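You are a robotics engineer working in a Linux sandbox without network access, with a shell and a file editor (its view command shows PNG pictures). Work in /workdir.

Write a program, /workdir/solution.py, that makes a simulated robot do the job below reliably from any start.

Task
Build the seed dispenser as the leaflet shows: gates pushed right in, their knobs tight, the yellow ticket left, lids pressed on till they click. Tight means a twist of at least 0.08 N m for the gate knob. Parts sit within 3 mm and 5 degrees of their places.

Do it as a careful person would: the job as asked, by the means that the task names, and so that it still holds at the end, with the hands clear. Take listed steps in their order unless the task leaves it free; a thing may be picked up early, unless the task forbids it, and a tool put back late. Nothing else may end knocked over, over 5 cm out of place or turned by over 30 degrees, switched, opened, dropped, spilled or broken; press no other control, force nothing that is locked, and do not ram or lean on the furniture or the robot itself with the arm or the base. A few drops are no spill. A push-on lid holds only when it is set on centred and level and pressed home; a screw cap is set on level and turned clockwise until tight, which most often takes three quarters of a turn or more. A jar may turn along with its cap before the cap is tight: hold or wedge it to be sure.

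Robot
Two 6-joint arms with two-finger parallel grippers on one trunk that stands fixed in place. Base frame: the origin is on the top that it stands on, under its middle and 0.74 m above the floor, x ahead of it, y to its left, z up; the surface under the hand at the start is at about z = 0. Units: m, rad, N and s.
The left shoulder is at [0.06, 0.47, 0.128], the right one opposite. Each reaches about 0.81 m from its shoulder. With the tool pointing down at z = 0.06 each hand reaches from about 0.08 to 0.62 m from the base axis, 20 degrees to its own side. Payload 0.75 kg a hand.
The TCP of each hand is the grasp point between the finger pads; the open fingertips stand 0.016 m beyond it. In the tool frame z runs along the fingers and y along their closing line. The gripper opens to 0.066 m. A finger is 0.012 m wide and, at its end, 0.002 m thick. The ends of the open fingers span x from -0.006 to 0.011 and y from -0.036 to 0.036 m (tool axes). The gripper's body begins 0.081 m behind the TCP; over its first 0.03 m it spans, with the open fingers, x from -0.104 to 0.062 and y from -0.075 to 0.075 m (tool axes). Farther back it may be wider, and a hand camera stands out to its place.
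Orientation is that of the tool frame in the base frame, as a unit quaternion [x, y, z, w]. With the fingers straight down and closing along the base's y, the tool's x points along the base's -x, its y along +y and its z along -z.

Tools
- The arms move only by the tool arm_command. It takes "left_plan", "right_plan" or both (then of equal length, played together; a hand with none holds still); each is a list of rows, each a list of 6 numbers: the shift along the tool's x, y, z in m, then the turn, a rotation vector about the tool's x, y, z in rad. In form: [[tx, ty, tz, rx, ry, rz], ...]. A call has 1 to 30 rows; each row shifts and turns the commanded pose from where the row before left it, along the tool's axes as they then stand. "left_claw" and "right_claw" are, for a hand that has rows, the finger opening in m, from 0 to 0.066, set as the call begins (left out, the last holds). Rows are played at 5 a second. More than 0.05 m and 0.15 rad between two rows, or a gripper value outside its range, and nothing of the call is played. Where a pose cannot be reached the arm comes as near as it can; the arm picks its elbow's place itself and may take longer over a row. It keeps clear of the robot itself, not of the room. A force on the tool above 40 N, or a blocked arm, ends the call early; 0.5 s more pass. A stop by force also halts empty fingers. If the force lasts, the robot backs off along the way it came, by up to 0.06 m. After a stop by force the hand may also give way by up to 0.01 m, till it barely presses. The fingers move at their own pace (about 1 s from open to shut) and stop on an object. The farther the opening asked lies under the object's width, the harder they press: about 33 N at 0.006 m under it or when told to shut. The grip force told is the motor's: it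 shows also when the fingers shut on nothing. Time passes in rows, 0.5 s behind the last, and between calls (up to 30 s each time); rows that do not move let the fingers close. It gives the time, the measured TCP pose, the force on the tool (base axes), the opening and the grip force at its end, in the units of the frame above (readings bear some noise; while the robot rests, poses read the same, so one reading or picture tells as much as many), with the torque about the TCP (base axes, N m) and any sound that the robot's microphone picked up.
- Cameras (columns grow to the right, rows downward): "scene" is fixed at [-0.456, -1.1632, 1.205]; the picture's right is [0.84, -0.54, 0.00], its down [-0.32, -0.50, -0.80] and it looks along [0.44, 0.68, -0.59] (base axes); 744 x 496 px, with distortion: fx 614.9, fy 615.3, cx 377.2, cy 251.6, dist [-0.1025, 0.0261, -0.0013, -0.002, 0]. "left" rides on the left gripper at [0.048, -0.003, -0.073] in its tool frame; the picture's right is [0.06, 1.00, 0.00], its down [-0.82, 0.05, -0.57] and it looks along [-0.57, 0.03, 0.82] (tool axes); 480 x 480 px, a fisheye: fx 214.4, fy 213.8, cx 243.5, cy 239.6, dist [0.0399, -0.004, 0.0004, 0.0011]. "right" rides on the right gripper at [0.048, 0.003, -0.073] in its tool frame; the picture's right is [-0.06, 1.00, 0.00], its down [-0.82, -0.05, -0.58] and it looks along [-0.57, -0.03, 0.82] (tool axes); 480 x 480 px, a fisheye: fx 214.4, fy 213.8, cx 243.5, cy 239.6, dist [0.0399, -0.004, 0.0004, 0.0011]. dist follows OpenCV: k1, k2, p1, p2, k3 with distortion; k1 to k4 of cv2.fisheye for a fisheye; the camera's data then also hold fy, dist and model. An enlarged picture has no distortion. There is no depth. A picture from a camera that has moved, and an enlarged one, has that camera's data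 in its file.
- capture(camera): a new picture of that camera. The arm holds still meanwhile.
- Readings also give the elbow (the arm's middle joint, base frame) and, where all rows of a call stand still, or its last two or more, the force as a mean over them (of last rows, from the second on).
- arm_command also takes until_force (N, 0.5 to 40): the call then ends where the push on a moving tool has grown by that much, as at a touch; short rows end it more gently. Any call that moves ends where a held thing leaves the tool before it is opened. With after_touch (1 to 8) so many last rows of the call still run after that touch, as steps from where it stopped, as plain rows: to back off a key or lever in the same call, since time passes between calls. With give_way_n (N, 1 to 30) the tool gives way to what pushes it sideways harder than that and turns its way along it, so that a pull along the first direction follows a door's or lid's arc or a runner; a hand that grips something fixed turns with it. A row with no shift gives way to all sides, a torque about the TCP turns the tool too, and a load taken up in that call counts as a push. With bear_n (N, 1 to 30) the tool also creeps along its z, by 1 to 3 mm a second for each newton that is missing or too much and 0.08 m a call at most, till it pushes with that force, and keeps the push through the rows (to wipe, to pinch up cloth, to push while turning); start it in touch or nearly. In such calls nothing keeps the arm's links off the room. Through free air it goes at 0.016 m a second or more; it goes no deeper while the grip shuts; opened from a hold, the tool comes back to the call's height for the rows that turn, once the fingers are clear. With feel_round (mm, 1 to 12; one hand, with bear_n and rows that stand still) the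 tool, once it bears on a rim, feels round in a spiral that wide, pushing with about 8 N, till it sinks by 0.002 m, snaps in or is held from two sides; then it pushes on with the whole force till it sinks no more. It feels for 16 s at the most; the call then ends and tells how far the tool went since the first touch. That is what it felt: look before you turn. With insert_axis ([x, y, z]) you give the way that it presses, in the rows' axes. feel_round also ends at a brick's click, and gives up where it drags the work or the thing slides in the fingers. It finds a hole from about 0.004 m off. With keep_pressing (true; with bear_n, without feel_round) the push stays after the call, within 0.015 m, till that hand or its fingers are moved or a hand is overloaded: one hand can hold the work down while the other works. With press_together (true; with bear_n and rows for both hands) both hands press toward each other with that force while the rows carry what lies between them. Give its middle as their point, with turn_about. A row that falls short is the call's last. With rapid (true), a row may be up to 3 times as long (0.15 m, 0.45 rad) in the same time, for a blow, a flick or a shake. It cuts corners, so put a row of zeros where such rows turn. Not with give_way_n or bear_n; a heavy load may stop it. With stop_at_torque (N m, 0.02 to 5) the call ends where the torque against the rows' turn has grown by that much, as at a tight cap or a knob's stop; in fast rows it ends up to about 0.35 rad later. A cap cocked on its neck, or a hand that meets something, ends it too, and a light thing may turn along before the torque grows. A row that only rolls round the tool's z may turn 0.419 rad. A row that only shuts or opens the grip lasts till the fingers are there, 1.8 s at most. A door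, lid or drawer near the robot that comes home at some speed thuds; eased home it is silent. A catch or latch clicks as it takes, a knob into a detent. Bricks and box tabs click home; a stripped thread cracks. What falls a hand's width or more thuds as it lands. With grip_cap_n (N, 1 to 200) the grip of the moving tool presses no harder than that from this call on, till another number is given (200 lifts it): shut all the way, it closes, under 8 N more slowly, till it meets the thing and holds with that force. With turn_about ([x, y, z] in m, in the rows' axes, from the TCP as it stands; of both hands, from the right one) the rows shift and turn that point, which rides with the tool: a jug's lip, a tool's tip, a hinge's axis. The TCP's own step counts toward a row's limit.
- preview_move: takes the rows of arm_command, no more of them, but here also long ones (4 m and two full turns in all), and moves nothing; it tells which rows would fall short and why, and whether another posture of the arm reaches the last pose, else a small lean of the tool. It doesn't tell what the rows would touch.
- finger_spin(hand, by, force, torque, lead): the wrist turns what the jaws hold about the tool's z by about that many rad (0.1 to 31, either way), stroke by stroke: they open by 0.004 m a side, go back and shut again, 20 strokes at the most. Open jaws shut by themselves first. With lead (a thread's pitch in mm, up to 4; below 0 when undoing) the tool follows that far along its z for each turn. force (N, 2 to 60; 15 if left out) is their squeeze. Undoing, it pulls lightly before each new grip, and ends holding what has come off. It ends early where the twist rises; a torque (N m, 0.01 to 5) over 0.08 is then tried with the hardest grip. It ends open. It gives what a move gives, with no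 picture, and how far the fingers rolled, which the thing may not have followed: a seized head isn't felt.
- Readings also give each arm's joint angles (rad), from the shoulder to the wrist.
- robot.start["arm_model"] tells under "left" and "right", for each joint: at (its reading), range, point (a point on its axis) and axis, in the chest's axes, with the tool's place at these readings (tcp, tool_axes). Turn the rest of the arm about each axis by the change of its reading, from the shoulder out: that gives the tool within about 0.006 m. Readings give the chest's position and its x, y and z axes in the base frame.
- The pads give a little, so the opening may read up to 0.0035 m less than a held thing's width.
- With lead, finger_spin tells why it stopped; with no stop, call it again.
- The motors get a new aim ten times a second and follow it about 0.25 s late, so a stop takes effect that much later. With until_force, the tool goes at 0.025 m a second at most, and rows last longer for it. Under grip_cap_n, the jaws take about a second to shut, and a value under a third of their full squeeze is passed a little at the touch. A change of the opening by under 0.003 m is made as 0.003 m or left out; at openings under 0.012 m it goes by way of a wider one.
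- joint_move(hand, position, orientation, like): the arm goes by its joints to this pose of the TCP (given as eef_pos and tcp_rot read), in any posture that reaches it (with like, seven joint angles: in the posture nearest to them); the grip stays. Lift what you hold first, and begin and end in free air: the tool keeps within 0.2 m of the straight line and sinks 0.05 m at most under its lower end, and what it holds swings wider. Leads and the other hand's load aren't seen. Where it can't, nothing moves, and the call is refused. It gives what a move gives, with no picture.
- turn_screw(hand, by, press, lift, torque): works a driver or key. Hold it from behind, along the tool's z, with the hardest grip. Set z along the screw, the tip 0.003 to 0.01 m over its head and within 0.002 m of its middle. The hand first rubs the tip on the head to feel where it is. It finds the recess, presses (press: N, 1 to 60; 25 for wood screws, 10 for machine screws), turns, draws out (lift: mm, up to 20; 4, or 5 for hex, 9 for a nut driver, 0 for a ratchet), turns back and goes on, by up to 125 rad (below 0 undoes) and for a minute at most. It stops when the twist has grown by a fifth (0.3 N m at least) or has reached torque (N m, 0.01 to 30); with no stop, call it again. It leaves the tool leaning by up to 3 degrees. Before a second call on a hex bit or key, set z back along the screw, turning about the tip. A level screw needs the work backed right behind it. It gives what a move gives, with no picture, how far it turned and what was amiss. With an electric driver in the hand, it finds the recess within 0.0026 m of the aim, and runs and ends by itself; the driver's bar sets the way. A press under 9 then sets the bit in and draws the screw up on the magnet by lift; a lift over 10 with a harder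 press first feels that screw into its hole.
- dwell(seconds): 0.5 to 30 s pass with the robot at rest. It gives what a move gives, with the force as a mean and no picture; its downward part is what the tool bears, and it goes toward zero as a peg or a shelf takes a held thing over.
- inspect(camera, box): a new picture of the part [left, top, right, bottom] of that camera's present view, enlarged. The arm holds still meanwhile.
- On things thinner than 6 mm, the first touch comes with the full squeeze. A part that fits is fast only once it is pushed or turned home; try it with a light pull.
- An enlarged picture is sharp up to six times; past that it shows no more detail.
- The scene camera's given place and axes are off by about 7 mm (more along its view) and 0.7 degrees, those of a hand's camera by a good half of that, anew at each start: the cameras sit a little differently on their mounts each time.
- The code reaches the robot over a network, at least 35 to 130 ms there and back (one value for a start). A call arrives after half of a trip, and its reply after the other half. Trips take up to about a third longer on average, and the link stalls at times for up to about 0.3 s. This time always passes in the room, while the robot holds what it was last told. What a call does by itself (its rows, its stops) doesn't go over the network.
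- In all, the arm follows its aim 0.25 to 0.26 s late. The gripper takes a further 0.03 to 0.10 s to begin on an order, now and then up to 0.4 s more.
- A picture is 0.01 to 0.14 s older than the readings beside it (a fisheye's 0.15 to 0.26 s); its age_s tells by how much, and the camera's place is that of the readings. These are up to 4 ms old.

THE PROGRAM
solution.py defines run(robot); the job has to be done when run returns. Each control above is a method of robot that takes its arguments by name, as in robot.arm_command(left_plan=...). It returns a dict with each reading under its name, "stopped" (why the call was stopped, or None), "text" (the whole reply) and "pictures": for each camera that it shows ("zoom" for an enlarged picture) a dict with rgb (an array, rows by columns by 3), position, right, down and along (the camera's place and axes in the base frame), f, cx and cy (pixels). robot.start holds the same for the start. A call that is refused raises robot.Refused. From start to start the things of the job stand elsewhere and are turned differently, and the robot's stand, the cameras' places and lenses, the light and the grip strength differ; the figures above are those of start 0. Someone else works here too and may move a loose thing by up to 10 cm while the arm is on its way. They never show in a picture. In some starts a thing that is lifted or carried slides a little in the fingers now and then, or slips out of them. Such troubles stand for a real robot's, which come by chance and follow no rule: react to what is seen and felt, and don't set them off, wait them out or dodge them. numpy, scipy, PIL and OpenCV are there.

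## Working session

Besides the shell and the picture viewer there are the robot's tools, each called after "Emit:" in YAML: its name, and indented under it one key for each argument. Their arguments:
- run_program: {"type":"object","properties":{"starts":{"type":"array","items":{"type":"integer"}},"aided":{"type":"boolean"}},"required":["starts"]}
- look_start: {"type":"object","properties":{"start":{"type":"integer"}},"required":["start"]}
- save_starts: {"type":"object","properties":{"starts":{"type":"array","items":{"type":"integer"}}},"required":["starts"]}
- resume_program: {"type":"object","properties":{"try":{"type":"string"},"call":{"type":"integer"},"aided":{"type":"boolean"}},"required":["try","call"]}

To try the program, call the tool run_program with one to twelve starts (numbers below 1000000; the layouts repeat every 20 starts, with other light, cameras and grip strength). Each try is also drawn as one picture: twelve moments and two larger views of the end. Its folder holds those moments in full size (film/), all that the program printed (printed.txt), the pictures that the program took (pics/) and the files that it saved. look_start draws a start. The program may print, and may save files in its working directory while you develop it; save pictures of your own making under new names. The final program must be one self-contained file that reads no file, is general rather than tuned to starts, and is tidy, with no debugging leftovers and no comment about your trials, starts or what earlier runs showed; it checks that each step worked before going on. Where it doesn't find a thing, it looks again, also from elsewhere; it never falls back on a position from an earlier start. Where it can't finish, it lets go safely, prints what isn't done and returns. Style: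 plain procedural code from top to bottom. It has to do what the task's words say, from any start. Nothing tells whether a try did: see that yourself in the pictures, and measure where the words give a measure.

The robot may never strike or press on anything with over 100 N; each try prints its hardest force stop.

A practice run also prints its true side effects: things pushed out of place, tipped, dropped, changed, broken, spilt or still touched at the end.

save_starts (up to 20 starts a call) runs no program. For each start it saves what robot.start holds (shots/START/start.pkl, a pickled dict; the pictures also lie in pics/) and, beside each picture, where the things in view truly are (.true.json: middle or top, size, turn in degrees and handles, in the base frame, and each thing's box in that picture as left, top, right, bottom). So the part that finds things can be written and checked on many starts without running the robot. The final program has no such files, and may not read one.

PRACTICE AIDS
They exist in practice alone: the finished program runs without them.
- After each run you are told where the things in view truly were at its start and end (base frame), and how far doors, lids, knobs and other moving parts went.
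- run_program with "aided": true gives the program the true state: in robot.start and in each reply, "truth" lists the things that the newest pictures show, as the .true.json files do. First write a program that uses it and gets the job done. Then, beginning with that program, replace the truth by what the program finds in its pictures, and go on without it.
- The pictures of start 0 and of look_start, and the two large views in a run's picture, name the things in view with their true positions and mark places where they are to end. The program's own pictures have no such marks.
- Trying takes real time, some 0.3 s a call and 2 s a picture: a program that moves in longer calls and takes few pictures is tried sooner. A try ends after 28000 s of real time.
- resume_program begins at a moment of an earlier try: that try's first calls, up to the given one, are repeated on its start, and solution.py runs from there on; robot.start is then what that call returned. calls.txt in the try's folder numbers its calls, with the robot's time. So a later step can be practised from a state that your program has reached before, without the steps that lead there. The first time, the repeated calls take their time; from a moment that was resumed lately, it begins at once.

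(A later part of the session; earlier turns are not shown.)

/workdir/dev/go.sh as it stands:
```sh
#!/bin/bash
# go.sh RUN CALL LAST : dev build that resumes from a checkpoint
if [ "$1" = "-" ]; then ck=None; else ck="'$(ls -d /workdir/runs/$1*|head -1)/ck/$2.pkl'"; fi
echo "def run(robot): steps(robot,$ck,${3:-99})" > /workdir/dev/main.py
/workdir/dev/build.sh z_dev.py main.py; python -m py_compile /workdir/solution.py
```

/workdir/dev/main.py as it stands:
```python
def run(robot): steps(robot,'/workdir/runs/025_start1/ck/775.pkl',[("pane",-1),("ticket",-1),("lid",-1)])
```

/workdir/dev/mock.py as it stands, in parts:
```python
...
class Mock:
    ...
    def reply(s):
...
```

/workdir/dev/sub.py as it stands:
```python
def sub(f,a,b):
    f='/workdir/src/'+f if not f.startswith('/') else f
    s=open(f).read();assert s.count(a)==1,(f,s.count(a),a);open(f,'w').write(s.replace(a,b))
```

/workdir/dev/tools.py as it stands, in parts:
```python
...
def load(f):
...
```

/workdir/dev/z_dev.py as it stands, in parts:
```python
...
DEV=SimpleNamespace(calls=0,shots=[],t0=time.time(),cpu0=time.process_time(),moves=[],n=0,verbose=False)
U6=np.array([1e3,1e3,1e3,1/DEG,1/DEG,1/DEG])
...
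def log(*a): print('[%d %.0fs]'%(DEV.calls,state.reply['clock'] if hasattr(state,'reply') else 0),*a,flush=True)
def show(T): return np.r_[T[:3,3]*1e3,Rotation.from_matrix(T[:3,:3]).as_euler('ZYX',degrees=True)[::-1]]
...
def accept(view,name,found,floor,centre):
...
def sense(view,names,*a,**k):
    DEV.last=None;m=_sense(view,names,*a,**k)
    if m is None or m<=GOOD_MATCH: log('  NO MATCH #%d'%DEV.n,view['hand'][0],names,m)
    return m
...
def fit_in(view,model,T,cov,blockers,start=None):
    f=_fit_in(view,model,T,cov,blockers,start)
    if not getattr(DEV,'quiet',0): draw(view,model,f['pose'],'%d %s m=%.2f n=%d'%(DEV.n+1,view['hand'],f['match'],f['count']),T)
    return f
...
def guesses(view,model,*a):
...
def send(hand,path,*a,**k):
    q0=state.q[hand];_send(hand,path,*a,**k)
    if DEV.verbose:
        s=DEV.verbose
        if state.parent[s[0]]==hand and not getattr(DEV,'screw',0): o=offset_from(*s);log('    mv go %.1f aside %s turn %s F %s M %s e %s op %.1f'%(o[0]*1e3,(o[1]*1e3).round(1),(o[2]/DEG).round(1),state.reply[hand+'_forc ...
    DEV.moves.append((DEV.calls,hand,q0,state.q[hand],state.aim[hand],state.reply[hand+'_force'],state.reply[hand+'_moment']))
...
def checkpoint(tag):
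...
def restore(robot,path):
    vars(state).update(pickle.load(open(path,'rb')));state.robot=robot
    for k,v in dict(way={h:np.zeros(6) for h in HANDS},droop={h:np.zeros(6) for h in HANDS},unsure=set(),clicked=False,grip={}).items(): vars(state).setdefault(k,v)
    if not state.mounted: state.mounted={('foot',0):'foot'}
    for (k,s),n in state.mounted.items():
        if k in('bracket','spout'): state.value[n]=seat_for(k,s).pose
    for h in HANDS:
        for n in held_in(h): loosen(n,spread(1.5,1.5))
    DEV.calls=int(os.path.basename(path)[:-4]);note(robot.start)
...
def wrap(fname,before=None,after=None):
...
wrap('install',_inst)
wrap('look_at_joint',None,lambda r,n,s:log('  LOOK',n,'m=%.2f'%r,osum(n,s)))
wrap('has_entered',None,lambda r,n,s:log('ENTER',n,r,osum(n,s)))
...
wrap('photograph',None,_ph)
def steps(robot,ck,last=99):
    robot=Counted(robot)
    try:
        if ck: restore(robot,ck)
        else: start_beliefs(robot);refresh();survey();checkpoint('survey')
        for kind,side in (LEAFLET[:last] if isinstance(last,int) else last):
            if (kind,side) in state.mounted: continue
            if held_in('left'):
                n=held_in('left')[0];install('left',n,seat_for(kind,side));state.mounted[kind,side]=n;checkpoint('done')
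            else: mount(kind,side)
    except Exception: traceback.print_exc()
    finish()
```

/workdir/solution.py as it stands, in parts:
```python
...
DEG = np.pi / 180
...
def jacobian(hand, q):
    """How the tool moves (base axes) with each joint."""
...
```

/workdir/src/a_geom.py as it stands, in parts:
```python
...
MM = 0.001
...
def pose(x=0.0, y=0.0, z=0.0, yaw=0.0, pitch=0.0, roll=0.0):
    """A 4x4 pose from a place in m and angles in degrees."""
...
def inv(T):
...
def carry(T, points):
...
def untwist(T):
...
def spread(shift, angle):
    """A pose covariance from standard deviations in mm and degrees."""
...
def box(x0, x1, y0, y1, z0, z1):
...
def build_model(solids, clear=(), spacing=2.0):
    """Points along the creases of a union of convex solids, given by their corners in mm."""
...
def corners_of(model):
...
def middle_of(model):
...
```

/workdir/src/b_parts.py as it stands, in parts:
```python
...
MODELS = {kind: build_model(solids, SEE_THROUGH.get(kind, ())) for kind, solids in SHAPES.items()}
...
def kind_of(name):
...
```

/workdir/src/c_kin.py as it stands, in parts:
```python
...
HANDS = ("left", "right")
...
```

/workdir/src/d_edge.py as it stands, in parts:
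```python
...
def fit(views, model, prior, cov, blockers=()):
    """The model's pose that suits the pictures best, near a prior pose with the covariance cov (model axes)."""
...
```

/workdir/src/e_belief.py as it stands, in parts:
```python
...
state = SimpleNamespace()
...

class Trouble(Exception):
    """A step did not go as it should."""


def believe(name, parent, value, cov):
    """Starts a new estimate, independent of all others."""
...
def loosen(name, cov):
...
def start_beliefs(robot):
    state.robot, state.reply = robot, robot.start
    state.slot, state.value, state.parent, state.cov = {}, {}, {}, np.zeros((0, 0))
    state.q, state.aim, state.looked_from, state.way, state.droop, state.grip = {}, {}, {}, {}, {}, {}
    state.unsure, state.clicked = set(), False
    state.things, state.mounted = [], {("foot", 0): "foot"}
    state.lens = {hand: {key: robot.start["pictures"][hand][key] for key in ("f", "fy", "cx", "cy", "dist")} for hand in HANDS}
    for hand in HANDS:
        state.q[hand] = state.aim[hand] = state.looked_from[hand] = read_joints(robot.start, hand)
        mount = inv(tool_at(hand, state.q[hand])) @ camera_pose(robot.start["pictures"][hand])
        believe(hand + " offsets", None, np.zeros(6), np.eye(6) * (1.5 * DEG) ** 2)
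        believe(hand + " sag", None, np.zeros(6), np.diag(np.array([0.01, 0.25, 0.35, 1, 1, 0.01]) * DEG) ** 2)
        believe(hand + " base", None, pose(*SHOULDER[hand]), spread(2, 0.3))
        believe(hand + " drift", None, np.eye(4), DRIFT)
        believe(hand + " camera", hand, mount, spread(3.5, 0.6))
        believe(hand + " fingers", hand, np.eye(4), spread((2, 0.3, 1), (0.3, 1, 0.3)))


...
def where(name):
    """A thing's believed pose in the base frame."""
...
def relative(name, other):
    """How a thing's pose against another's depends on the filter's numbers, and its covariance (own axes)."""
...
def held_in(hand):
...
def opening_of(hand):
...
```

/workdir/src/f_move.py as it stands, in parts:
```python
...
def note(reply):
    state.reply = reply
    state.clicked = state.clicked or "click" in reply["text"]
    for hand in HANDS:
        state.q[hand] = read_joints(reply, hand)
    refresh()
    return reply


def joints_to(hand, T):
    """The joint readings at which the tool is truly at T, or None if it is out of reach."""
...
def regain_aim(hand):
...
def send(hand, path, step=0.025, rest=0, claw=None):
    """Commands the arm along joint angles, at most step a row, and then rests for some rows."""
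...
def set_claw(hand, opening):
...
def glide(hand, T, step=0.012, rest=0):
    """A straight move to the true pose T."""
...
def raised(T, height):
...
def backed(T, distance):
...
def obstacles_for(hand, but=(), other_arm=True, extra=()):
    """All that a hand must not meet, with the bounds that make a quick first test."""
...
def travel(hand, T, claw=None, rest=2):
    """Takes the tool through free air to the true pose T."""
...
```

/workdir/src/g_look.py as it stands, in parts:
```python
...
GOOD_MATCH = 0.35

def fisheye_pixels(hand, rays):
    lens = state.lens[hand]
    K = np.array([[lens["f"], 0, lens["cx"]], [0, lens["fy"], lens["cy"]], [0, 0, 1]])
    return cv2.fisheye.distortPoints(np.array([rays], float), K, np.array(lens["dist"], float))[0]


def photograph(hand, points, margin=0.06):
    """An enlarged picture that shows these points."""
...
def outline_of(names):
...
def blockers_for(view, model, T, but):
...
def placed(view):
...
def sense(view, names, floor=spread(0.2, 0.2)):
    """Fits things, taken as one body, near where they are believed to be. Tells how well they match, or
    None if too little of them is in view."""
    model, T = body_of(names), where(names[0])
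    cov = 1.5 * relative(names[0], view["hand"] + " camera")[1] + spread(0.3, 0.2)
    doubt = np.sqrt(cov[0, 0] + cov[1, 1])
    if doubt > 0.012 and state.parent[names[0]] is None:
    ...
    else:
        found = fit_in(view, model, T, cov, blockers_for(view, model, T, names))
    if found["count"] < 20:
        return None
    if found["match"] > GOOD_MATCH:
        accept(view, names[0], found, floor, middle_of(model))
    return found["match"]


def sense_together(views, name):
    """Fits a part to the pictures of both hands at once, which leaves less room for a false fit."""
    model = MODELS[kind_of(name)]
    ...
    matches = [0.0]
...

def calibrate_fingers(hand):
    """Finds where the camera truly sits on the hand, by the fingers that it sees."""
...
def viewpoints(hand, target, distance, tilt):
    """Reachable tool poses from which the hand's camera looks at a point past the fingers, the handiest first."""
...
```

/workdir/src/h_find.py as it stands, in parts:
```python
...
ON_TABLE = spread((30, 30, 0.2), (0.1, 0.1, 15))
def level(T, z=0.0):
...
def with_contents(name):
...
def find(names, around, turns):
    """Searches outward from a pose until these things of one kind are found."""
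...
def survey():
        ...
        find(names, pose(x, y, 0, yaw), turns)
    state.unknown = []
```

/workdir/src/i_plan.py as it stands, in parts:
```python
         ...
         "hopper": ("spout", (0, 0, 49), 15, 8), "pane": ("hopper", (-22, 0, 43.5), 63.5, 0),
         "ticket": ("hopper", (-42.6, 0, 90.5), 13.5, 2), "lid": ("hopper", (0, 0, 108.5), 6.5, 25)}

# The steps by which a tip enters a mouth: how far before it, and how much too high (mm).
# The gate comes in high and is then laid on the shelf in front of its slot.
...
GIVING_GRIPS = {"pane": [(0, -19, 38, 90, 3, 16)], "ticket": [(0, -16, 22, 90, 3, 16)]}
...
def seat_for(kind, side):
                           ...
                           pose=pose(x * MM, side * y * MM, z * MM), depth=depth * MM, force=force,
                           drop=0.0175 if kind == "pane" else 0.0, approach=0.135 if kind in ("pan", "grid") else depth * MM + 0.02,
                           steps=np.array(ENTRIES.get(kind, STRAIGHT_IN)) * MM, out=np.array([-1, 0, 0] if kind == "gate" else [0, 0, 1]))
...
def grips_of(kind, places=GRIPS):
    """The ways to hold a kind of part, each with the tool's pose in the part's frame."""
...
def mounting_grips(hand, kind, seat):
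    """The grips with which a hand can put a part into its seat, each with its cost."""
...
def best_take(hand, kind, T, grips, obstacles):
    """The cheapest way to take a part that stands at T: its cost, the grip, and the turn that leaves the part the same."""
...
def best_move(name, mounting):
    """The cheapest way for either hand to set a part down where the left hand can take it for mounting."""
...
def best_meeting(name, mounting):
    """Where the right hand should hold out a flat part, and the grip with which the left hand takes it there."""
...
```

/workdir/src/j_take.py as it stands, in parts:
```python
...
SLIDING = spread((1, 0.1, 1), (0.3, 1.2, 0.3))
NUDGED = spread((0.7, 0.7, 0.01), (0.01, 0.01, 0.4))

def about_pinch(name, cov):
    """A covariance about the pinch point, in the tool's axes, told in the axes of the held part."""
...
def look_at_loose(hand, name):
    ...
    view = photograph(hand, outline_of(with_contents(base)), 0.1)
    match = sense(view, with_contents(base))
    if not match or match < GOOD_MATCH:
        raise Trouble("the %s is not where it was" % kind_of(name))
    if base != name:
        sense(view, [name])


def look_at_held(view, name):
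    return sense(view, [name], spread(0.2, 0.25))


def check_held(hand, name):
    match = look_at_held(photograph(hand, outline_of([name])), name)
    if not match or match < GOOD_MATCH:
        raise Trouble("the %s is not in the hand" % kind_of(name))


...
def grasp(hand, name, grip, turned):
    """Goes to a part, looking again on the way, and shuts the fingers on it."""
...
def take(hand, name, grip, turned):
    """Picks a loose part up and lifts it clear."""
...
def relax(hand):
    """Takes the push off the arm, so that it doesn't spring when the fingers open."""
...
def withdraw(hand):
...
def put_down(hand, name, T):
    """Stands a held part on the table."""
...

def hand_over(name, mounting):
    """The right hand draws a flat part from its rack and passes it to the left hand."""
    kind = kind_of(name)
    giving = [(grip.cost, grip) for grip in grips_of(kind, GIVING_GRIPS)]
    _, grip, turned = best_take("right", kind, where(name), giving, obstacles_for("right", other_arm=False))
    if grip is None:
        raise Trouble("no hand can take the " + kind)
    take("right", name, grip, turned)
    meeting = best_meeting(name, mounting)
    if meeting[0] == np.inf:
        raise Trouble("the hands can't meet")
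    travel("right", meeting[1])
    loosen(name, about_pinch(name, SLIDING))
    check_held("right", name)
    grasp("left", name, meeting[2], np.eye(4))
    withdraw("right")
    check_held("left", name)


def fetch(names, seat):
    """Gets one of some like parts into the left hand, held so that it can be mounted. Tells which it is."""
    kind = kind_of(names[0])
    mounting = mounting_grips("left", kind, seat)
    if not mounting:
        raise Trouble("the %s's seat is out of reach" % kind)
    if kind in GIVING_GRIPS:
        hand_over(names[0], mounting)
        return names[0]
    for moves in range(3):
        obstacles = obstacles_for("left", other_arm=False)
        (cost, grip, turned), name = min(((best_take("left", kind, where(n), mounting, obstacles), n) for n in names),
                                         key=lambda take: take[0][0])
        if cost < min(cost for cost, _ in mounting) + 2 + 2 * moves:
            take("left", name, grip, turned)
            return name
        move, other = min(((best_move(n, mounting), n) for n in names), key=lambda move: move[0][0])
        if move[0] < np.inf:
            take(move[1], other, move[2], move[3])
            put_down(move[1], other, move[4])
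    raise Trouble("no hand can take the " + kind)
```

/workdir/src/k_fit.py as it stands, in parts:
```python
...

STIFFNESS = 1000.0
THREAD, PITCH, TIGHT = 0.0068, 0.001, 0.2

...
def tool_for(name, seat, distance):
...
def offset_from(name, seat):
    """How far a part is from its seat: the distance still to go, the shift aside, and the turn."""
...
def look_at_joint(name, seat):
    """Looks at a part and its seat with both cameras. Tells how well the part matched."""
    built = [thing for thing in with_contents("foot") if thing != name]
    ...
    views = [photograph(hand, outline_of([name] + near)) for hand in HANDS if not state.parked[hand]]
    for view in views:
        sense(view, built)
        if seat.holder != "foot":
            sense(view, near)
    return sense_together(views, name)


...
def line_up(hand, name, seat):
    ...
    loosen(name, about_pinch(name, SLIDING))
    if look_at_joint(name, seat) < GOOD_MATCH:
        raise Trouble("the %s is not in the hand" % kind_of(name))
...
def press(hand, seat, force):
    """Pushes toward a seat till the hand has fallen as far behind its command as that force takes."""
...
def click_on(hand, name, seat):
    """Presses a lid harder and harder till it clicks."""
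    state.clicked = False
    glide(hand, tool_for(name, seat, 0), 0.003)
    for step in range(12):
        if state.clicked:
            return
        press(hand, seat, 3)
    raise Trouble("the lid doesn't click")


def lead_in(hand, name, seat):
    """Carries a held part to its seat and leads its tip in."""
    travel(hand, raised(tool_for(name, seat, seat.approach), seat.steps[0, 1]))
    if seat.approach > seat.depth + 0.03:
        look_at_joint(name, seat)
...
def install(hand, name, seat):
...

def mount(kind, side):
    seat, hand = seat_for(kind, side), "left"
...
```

View /tmp/a.png

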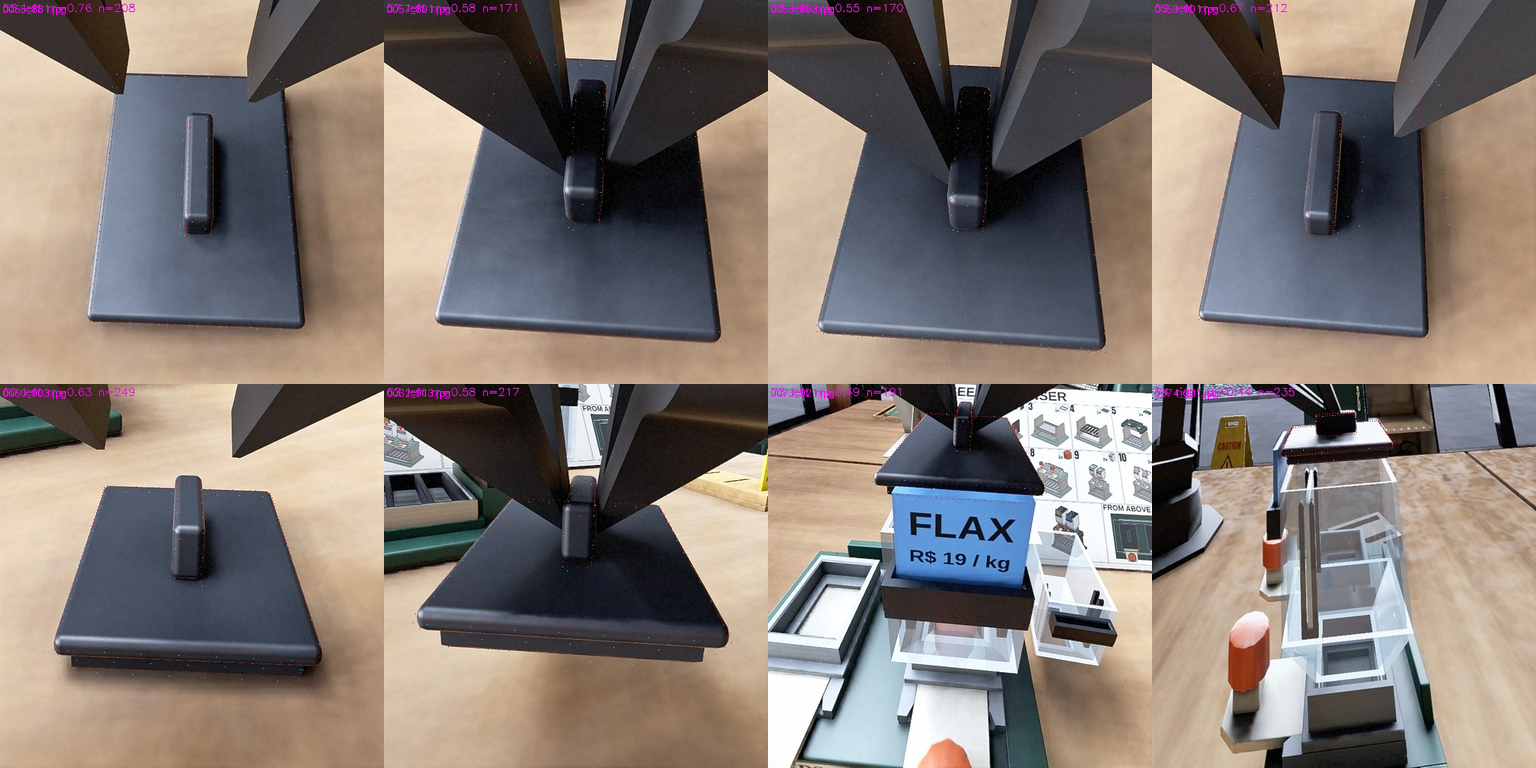

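```bash
cd /workdir; cat > dev/w1.py <<'E'
import sys,pickle,glob
sys.path.insert(0,'/workdir')
from solution import *
np.set_printoptions(precision=2,suppress=True,linewidth=200)
m={c:(h,q0,q,aim,F,M) for c,h,q0,q,aim,F,M in pickle.load(open('/workdir/runs/028_start1/moves.pkl','rb'))}
E_,T_=[],[]
for c in range(932,944):
    h,q0,q,aim,F,M=m[c];J=jacobian(h,q);E_.append(aim-q);T_.append(-J.T@np.r_[F,M])
    print(c,(aim-q)/DEG,T_[-1])
E_,T_=np.array(E_),np.array(T_)
print([1/np.polyfit(T_[:,j],E_[:,j],1)[0] for j in range(6)],q/DEG)
E
python dev/w1.py; grep -h "mv go" runs/01[0-9]*/printed.txt runs/02[0-5]*/printed.txt | awk -F'F \\[' '{split($2,a,/[],]/); if (a[3]>11) print $0}' | cut -c1-190 | head -20
```

```text
932 [-0.05  0.19 -0.1  -0.07  0.44  1.06] [-1.38  2.8   3.28  0.57  1.8   0.04]
933 [-0.08  0.42 -0.07  0.09  0.53  1.18] [-0.75  3.2   3.65  0.83  1.86 -0.02]
934 [-0.15  0.38  0.43  0.2   0.34  1.41] [-1.2   4.13  4.11  0.86  1.81  0.03]
935 [-0.18  0.65  0.44  0.36  0.4   1.4 ] [-1.03  5.07  4.81  1.14  1.97  0.02]
936 [-0.22  0.92  0.44  0.44  0.53  1.39] [-1.25  5.71  5.17  1.14  1.94  0.04]
937 [-0.23  1.16  0.56  0.54  0.46  1.55] [-0.29  6.25  5.17  1.41  1.54  0.04]
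938 [-0.29  1.36  0.59  0.67  0.43  1.53] [-0.75  6.89  5.65  1.42  1.65  0.02]
939 [-0.27  1.46  0.91  0.66  0.43  1.63] [-1.03  7.03  5.85  1.43  1.74  0.08]
940 [-0.27  2.05  0.4   0.81  0.87  1.49] [-0.61  9.08  7.15  1.95  1.84  0.06]
941 [-0.29  2.19  0.63  0.9   0.81  1.47] [-0.57  8.77  7.14  1.99  1.99  0.1 ]
942 [-0.27  2.39  0.79  0.93  0.84  1.56] [-0.88  9.78  7.45  2.02  1.68  0.09]
943 [-0.35  2.5   0.99  1.16  0.89  1.64] [-0.52 11.    8.41  2.48  1.91  0.13]
[np.float64(-378.17868566515483), np.float64(185.30668720688158), np.float64(347.18287150964926), np.float64(90.7229143682217), np.float64(155.55069418110875), np.float64(22.118498895663222)] [ 61.3   21.17  61.25 -38.    75.65  67.78]
[112 132s]     mv go 0.5 aside [ 2.1 -2.5  0. ] turn [-0.3 -1.  -0.6] F [-2.8, -0.5, 13.8] M [0.34, 0.27, 0.21] e [-0.6  1.2  0.6  0.5 -0.3  0.3] op 11.1
[142 175s]     mv go -0.0 aside [ 0.7 -0.6  0. ] turn [-0.4 -0.4  0. ] F [-1.9, 2.0, 16.5] M [0.33, 0.32, -0.02] e [ 0.   1.2  0.5  0.3 -0.7  0. ] op 11.1
[258 328s]     mv go 1.3 aside [ 0.9 -0.6  0. ] turn [-0.5 -0.8  0. ] F [-0.6, -0.2, 16.7] M [0.97, 0.38, 0.17] e [-0.   1.   0.8  0.4 -0.8  0.2] op 52.6
[375 486s]     mv go 0.4 aside [ 1.9 -1.   0. ] turn [-0.2 -0.7 -0.1] F [0.6, -1.7, 12.9] M [0.28, 0.47, 0.05] e [-0.2  0.6  0.7 -0.1 -0.6  0.2] op 47.9
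```

```bash
cd /workdir; python - <<'E'
from PIL import Image
W=Image.new('RGB',(5*372,4*248))
for i in range(20):
    im=Image.open('shots/%d/pics/000_scene.png'%i).convert('RGB').crop((200,40,744,403)).resize((372,248),Image.LANCZOS)
    W.paste(im,(372*(i%5),248*(i//5)))
W.save('/tmp/a.png')
E
cut -c1-200 runs/026_start1/printed.txt | grep -v accept | tail -32 | head -14
```

```text
[776 1081s] GRASP right hopper 2 grip [  8. -28. 107.] yaw 0 tilt 30 [495. -49.   0.   0.  -0.  -1.]
[787 1093s]   opening 2.1 grip 33.3
[789 1095s]   in hand [ 1.3 -0.   0.5  0.1 -0.2 -0.1]
[789 1095s] PUT right hopper 2 [265.  75.   0.   0.   0.  30.]
[791 1102s]   in hand [ 1.3 -0.1  0.6  0.2 -0.3 -0.1]
[800 1115s] GRASP left hopper 2 grip [  0.   0. 104.] yaw 0 tilt 20 [269.  74.   0.   0.  -0.  30.]
[810 1127s]   opening 57.1 grip 33.0
[811 1127s]    > arm_command stopped in row 7 (left hand): the held thing left the tool; the commanded pose is now the measured one
Traceback (most recent call last):
  File "solution.py", line 1884, in steps
    else: mount(kind,side)
          ~~~~~^^^^^^^^^^^
  File "solution.py", line 1851, in g
    r=f(*a,**k)
```

View /tmp/a.png

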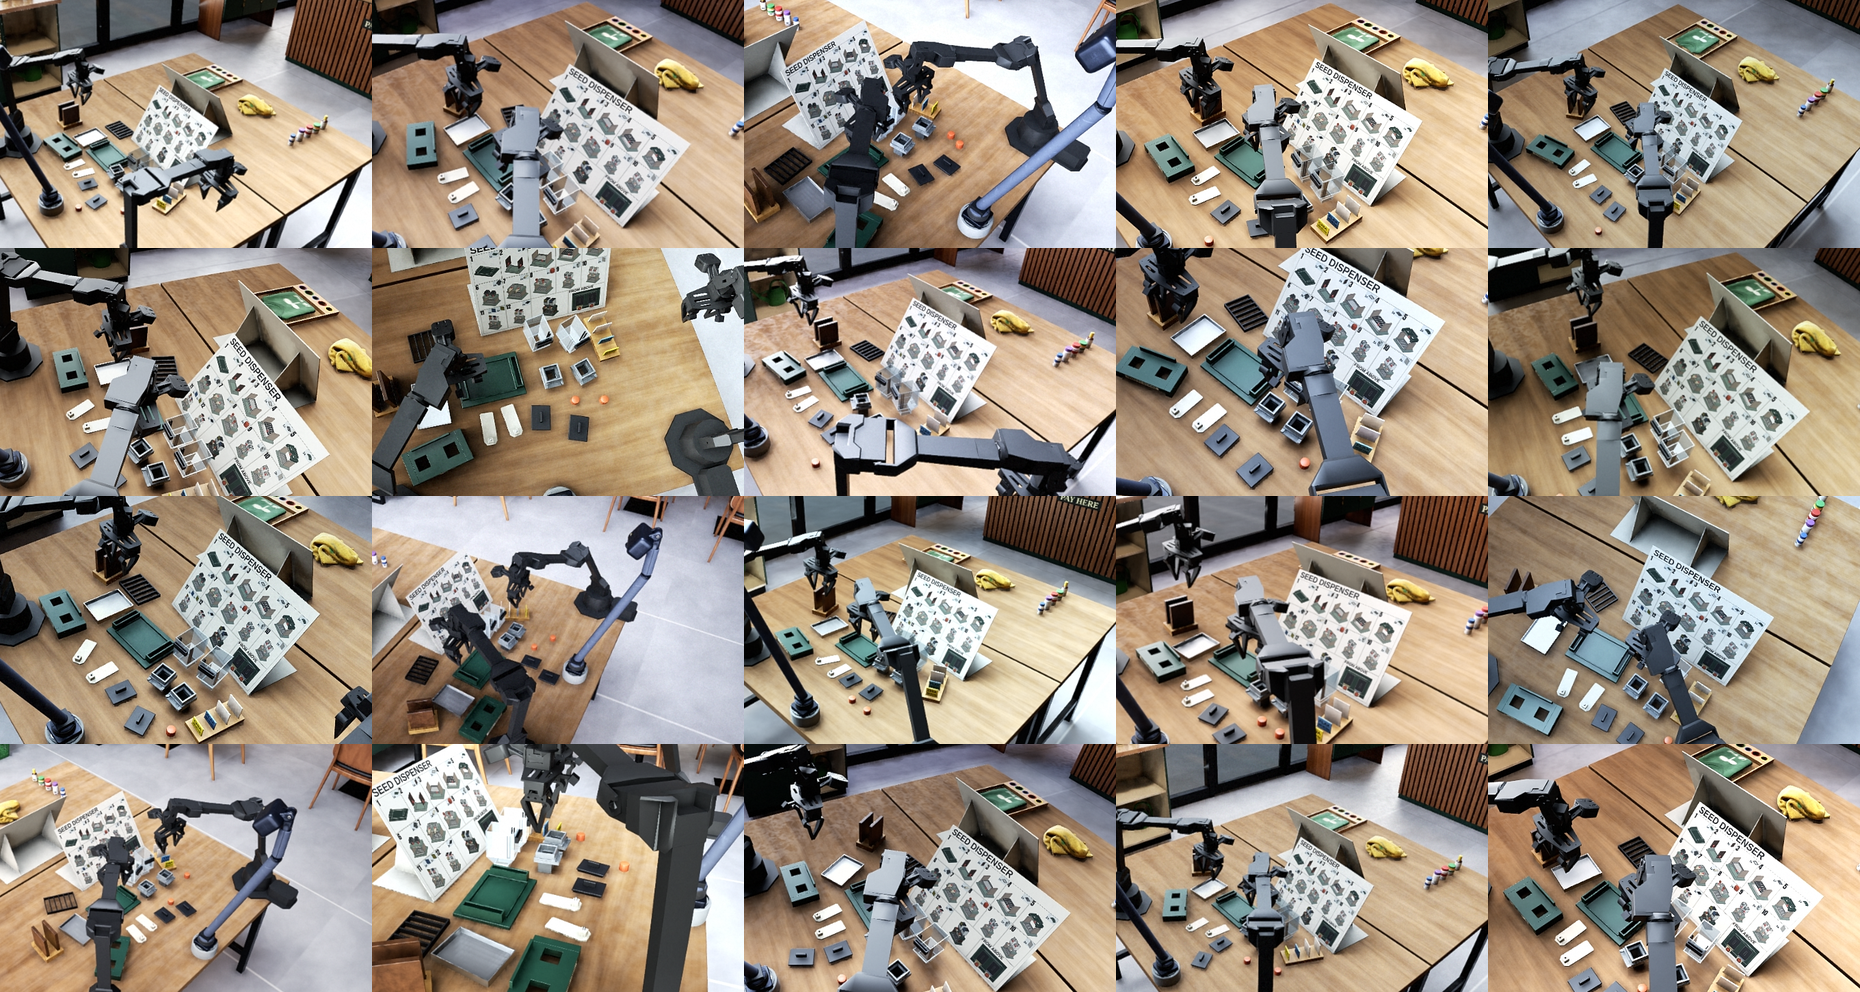

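```bash
cd /workdir; python - <<'E'
import sys;sys.path.insert(0,'dev')
from sub import sub
sub('i_plan.py','"ticket": ("hopper", (-42.6, 0, 90.5), 13.5, 2)','"ticket": ("hopper", (-42.6, 0, 92), 12, 2)')
sub('i_plan.py','approach=0.135 if kind in ("pan", "grid") else depth * MM + 0.02,','approach=APPROACHES.get(kind, depth + 20) * MM,')
sub('i_plan.py','# The steps by which','APPROACHES = {"pan": 135, "grid": 135, "lid": 35}\n\n# The steps by which')
sub('f_move.py','''state.clicked or "click" in reply["text"]''','''state.clicked or any(sound in reply["text"] for sound in ("click", "snap"))''')
sub('k_fit.py','''    state.clicked = False
    glide(hand, tool_for(name, seat, 0), 0.003)
    for step in range(12):
        if state.clicked:
            return
        press(hand, seat, 3)
    raise Trouble("the lid doesn't click")
''','''    state.clicked = False
    glide(hand, tool_for(name, seat, 0), 0.003)
    brace = -2.5 * jacobian(hand, state.q[hand])[2] / JOINT_STIFFNESS
    for step in range(16):
        clicked = state.clicked
        send(hand, [state.aim[hand] + brace], 0.003, rest=1)
        if clicked or state.reply[hand + "_force"][2] > 35:
            break
    if not state.clicked:
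        relax(hand)
        raise Trouble("the lid doesn't click")
''')
sub('k_fit.py','STIFFNESS = 1000.0\n','STIFFNESS, JOINT_STIFFNESS = 1000.0, np.array([150, 220, 320, 90, 110, 25])\n')
# a match that convinces
sub('g_look.py','''def fisheye_pixels''','''def convinces(found):
    """Whether enough of a model's edges were found; of a large model a smaller share will do."""
    return found["count"] >= 20 and found["match"] > min(GOOD_MATCH, 0.22 + 3 / np.sqrt(found["count"]))


def fisheye_pixels''')
sub('g_look.py','''Tells how well they match, or
    None if too little of them is in view."""''','''Tells whether they are there."""''')
sub('g_look.py','''    if found["count"] < 20:
        return None
    if found["match"] > GOOD_MATCH:
        accept(view, names[0], found, floor, middle_of(model))
    return found["match"]
''','''    if convinces(found):
        accept(view, names[0], found, floor, middle_of(model))
    return convinces(found)
''')
s=open('src/g_look.py').read()
a=s.index('def sense_together');b=s.index('def calibrate_fingers')
s=s[:a]+'''def sense_together(views, name, leeway):
    """Fits a part to the pictures of both hands at once, which leaves less room for a false fit. If it suits
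    them clearly better somewhere within the covariance leeway, it has shifted. Tells whether it was seen."""
    def doubt(view):
        return 1.5 * relative(name, view["hand"] + " camera")[1] + spread(0.3, 0.2)

    model, cov, seen = MODELS[kind_of(name)], min(map(doubt, views), key=np.trace), False
    blockers = [body for view in views for body in blockers_for(view, model, where(name), [name])]
    both, shifted = [fit([placed(view) for view in views], model, where(name), c, blockers) for c in (cov, cov + leeway)]
    if shifted["match"] > max(GOOD_MATCH, 1.1 * both["match"] + 0.02):
        believe(name, state.parent[name], inv(where(state.parent[name])) @ shifted["pose"], cov + leeway / 9)
        both = shifted
    for view in views if both["match"] > 0.8 * GOOD_MATCH else ():
        found = fit_in(view, model, where(name), doubt(view), blockers, both["pose"])
        if convinces(found):
            accept(view, name, found, spread(0.2, 0.25), middle_of(model))
            seen = True
    return seen


'''+s[b:]
open('src/g_look.py','w').write(s)
sub('j_take.py','''    match = sense(view, with_contents(base))
    if not match or match < GOOD_MATCH:
        raise Trouble("the %s is not where it was" % kind_of(name))
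    if base != name:
        sense(view, [name])


def look_at_held(view, name):
    return sense(view, [name], spread(0.2, 0.25))


def check_held(hand, name):
    match = look_at_held(photograph(hand, outline_of([name])), name)
    if not match or match < GOOD_MATCH:
        raise Trouble("the %s is not in the hand" % kind_of(name))
''','''    for thing in dict.fromkeys([base, name]):
        if not sense(view, with_contents(thing)):
            raise Trouble("the %s is not where it was" % kind_of(thing), thing)


def leeway_of(name):
    """How far a part may have shifted unnoticed."""
    return about_pinch(name, SLIPPING) if state.parent[name] in HANDS else spread(2.5, 2)


def is_held(hand, name):
    return -0.005 < opening_of(hand) - state.grip[hand].width < 0.003 and \\
        sense_together([photograph(hand, outline_of([name]), 0.1)], name, leeway_of(name))


def check_held(hand, name):
    if not is_held(hand, name):
        raise Trouble("the %s is not in the hand" % kind_of(name))
''')
sub('j_take.py','NUDGED = ','SLIPPING = spread((4, 0.2, 4), (1, 6, 1))\nNUDGED = ')
sub('e_belief.py','''class Trouble(Exception):
    """A step did not go as it should."""
''','''class Trouble(Exception):
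    """A step did not go as it should. After the message come the names of things that have gone astray."""
''')
sub('k_fit.py','''    """Looks at a part and its seat with both cameras. Tells how well the part matched."""''','''    """Looks at a part and its seat with both cameras. Tells whether the part was seen."""''')
sub('k_fit.py','''    for view in views:
        sense(view, built)
        if seat.holder != "foot":
            sense(view, near)
    return sense_together(views, name)
''','''    if not any([sense(view, body) for view in views for body in ([built] if seat.holder == "foot" else [built, near])]):
        raise Trouble("the dispenser is not where it was", "foot")
    return sense_together(views, name, leeway_of(name))
''')
sub('k_fit.py','if look_at_joint(name, seat) < GOOD_MATCH:','if not look_at_joint(name, seat):')
sub('k_fit.py','''    travel(hand, raised(tool_for(name, seat, seat.approach), seat.steps[0, 1]))
''','''    to_go, aside, _ = offset_from(name, seat)
    if to_go < seat.approach and np.linalg.norm(aside) < 0.015:
        glide(hand, pose(*where(seat.holder)[:3, :3] @ seat.out * (seat.approach - to_go)) @ where(hand), 0.006, rest=2)
    travel(hand, raised(tool_for(name, seat, seat.approach), seat.steps[0, 1]))
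''')
s=open('src/k_fit.py').read()
s=s[:s.index('def mount(kind')]
open('src/k_fit.py','w').write(s)

s=open('src/j_take.py').read()
a=s.index('def hand_over')
s=s[:a]+'''def hand_over(name, mounting):
    """The right hand passes a flat part to the left hand."""
    meeting = best_meeting(name, mounting)
    if meeting[0] == np.inf:
        raise Trouble("the hands can't meet")
    travel("right", meeting[1])
    loosen(name, about_pinch(name, SLIDING))
    check_held("right", name)
    grasp("left", name, meeting[2], np.eye(4))
    withdraw("right")
    check_held("left", name)


def fetch(names, seat):
    """Gets one of some like parts into the left hand, held so that it can be mounted. Tells which it is."""
    kind = kind_of(names[0])
    mounting = mounting_grips("left", kind, seat)
    if not mounting:
        raise Trouble("the %s's seat is out of reach" % kind)
    for name in held_in("left"):
        if any(np.allclose(grip.tool, state.grip["left"].tool) for _, grip in mounting):
            return name
    if kind in GIVING_GRIPS:
        if not held_in("right"):
            giving = [(grip.cost, grip) for grip in grips_of(kind, GIVING_GRIPS)]
            _, grip, turned = best_take("right", kind, where(names[0]), giving, obstacles_for("right", other_arm=False))
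            if grip is None:
                raise Trouble("no hand can take the " + kind)
            take("right", names[0], grip, turned)
        hand_over(held_in("right")[0], mounting)
        return held_in("left")[0]
    for hand in HANDS:
        for name in held_in(hand):
            put_down(hand, name, state.bound_for)
    for moves in range(3):
        obstacles = obstacles_for("left", other_arm=False)
        (cost, grip, turned), name = min(((best_take("left", kind, where(n), mounting, obstacles), n) for n in names),
                                         key=lambda take: take[0][0])
        if cost < min(cost for cost, _ in mounting) + 2 + 2 * moves:
            take("left", name, grip, turned)
            return name
        move, other = min(((best_move(n, mounting), n) for n in names), key=lambda move: move[0][0])
        if move[0] < np.inf:
            state.bound_for = move[4]
            take(move[1], other, move[2], move[3])
            put_down(move[1], other, move[4])
    raise Trouble("no hand can take the " + kind)


'''
open('src/j_take.py','w').write(s)
open('src/m_main.py','w').write('''# ---------------------------------------------------------------- the job

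def back_off(hand):
    """Draws an empty hand back from whatever it was at."""
    if opening_of(hand) < 0.06:
        set_claw(hand, max(opening_of(hand) + 0.012, state.grip[hand].opening if hand in state.grip else 0))
    for T in (backed(where(hand), 0.04), raised(where(hand), 0.04)):
        if joints_to(hand, T) is not None:
            return glide(hand, T, 0.009)


def recover():
    """Finds out what the hands still hold, and where the things are that have gone astray."""
    for hand in HANDS:
        regain_aim(hand)
        send(hand, [state.aim[hand]], rest=3)
        for name in held_in(hand):
            if not is_held(hand, name):
                believe(name, None, level(where(name)), ON_TABLE)
                state.astray.add(name)
        if not held_in(hand) and not state.parked[hand]:
            back_off(hand)
    for name in sorted(state.astray):
        find([name], level(where(name)), 90)
        state.astray.remove(name)


def mount(kind, side):
    """One step of the leaflet, tried again after each trouble."""
    for attempt in range(6):
        try:
            if attempt:
                recover()
            seat = seat_for(kind, side)
            names = [name for name in state.things if kind_of(name) == kind and name not in state.mounted.values()]
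            name = fetch(["ticket 1" if side > 0 else "ticket 2"] if kind == "ticket" else names, seat)
            install("left", name, seat)
            state.mounted[kind, side] = name
            return
        except Trouble as trouble:
            print("%s: %s" % (kind, trouble.args[0]))
            state.astray.update(trouble.args[1:])
    raise Trouble("the %s could not be mounted" % kind)


''')
sub('e_belief.py','state.unsure, state.clicked = set(), False','state.unsure, state.astray, state.clicked = set(), set(), False')
sub('/workdir/dev/z_dev.py',"unsure=set(),","astray=set(),unsure=set(),")
sub('/workdir/dev/z_dev.py',"""    if m is None or m<=GOOD_MATCH: log('  NO MATCH #%d'%DEV.n,view['hand'][0],names,m)""","""    if not m: log('  NO MATCH #%d'%DEV.n,view['hand'][0],names[:2],DEV.last)""")
sub('/workdir/dev/z_dev.py',"""    if not getattr(DEV,'quiet',0): draw""","""    DEV.last=(round(f['match'],2),f['count'])
    if not getattr(DEV,'quiet',0): draw""")
sub('/workdir/dev/z_dev.py',"""log('  LOOK',n,'m=%.2f'%r,""","""log('  LOOK',n,r,""")
sub('/workdir/dev/z_dev.py',"""            if held_in('left'):
                n=held_in('left')[0];install('left',n,seat_for(kind,side));state.mounted[kind,side]=n;checkpoint('done')
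            else: mount(kind,side)
""","""            mount(kind,side)
""")
sub('/workdir/dev/z_dev.py',"def steps(","""def _bel(n,p,v,c):
    if n in state.things and state.parent.get(n)==p and p is not None and getattr(DEV,'tog',0): log('  SHIFTED',n,(untwist(inv(state.value[n])@v)*U6).round(1))
wrap('believe',_bel)
def _t1(*a): DEV.tog=1
def _t0(*a): DEV.tog=0
wrap('sense_together',_t1,_t0)
wrap('recover',lambda:(log('RECOVER',{h:(held_in(h),opening_of(h)) for h in HANDS},state.astray),checkpoint('trouble')))
wrap('search',None,lambda r,n,a,*k:log('SEARCH',n,show(a)[[0,1,5]].round(),'left',r))
def steps(""")
sub('/workdir/dev/z_dev.py',"if DEV.verbose:\n","if DEV.verbose and DEV.verbose[0] in state.parent:\n")
E
cat src/h_find.py | grep -n "def survey" -A 20 | head -5; dev/go.sh - 0 2
```

```text
113:def survey():
114-    """Calibrates both hands and finds every part."""
115-    state.parked = {hand: False for hand in HANDS}
116-    state.unknown = [(build_model([box(100, 750, -380, 380, 0, 125), box(270, 750, 380, 620, 0, 125)], spacing=500), np.eye(4))]
117-    for hand in HANDS:
```

```bash
cd /workdir; python - <<'E'
import sys;sys.path.insert(0,'dev')
from sub import sub
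sub('b_parts.py','POLE = ','''LEAFLET_STAND = build_model([[(x, y, z) for x, z in ((0, 0), (148, 257), (296, 0)) for y in (-210, 210)]], spacing=6)
POLE = ''')
sub('h_find.py','''def survey():''','''def find_leaflet():
    """The leaflet's stand behind the parts, which the arms have to keep clear of."""
    around = pose(*where("foot")[:2, 3]) @ pose(0.16, -0.2)
    for T in viewpoints("right", carry(around, (0.06, 0, 0.1)), 0.4, 50)[:12:3]:
        travel("right", T)
        view = photograph("right", carry(around, corners_of(LEAFLET_STAND)))
        for found in guesses(view, LEAFLET_STAND, around, 0.1, 20, spread((4, 4, 3), (0.5, 1, 2)), ())[:1]:
            if convinces(found):
                return LEAFLET_STAND, found["pose"]
    raise Trouble("can't find the leaflet")


def survey():''')
sub('h_find.py','''box(270, 750, 380, 620, 0, 125)], spacing=500), np.eye(4))]''','''box(270, 750, 380, 620, 0, 125),
                                   box(600, 900, -400, 200, 0, 260)], spacing=500), np.eye(4))]''')
sub('h_find.py','    state.unknown = []\n','    state.unknown = [find_leaflet()]\n')
E
dev/go.sh - 0 2
```

```text
(no output)
```

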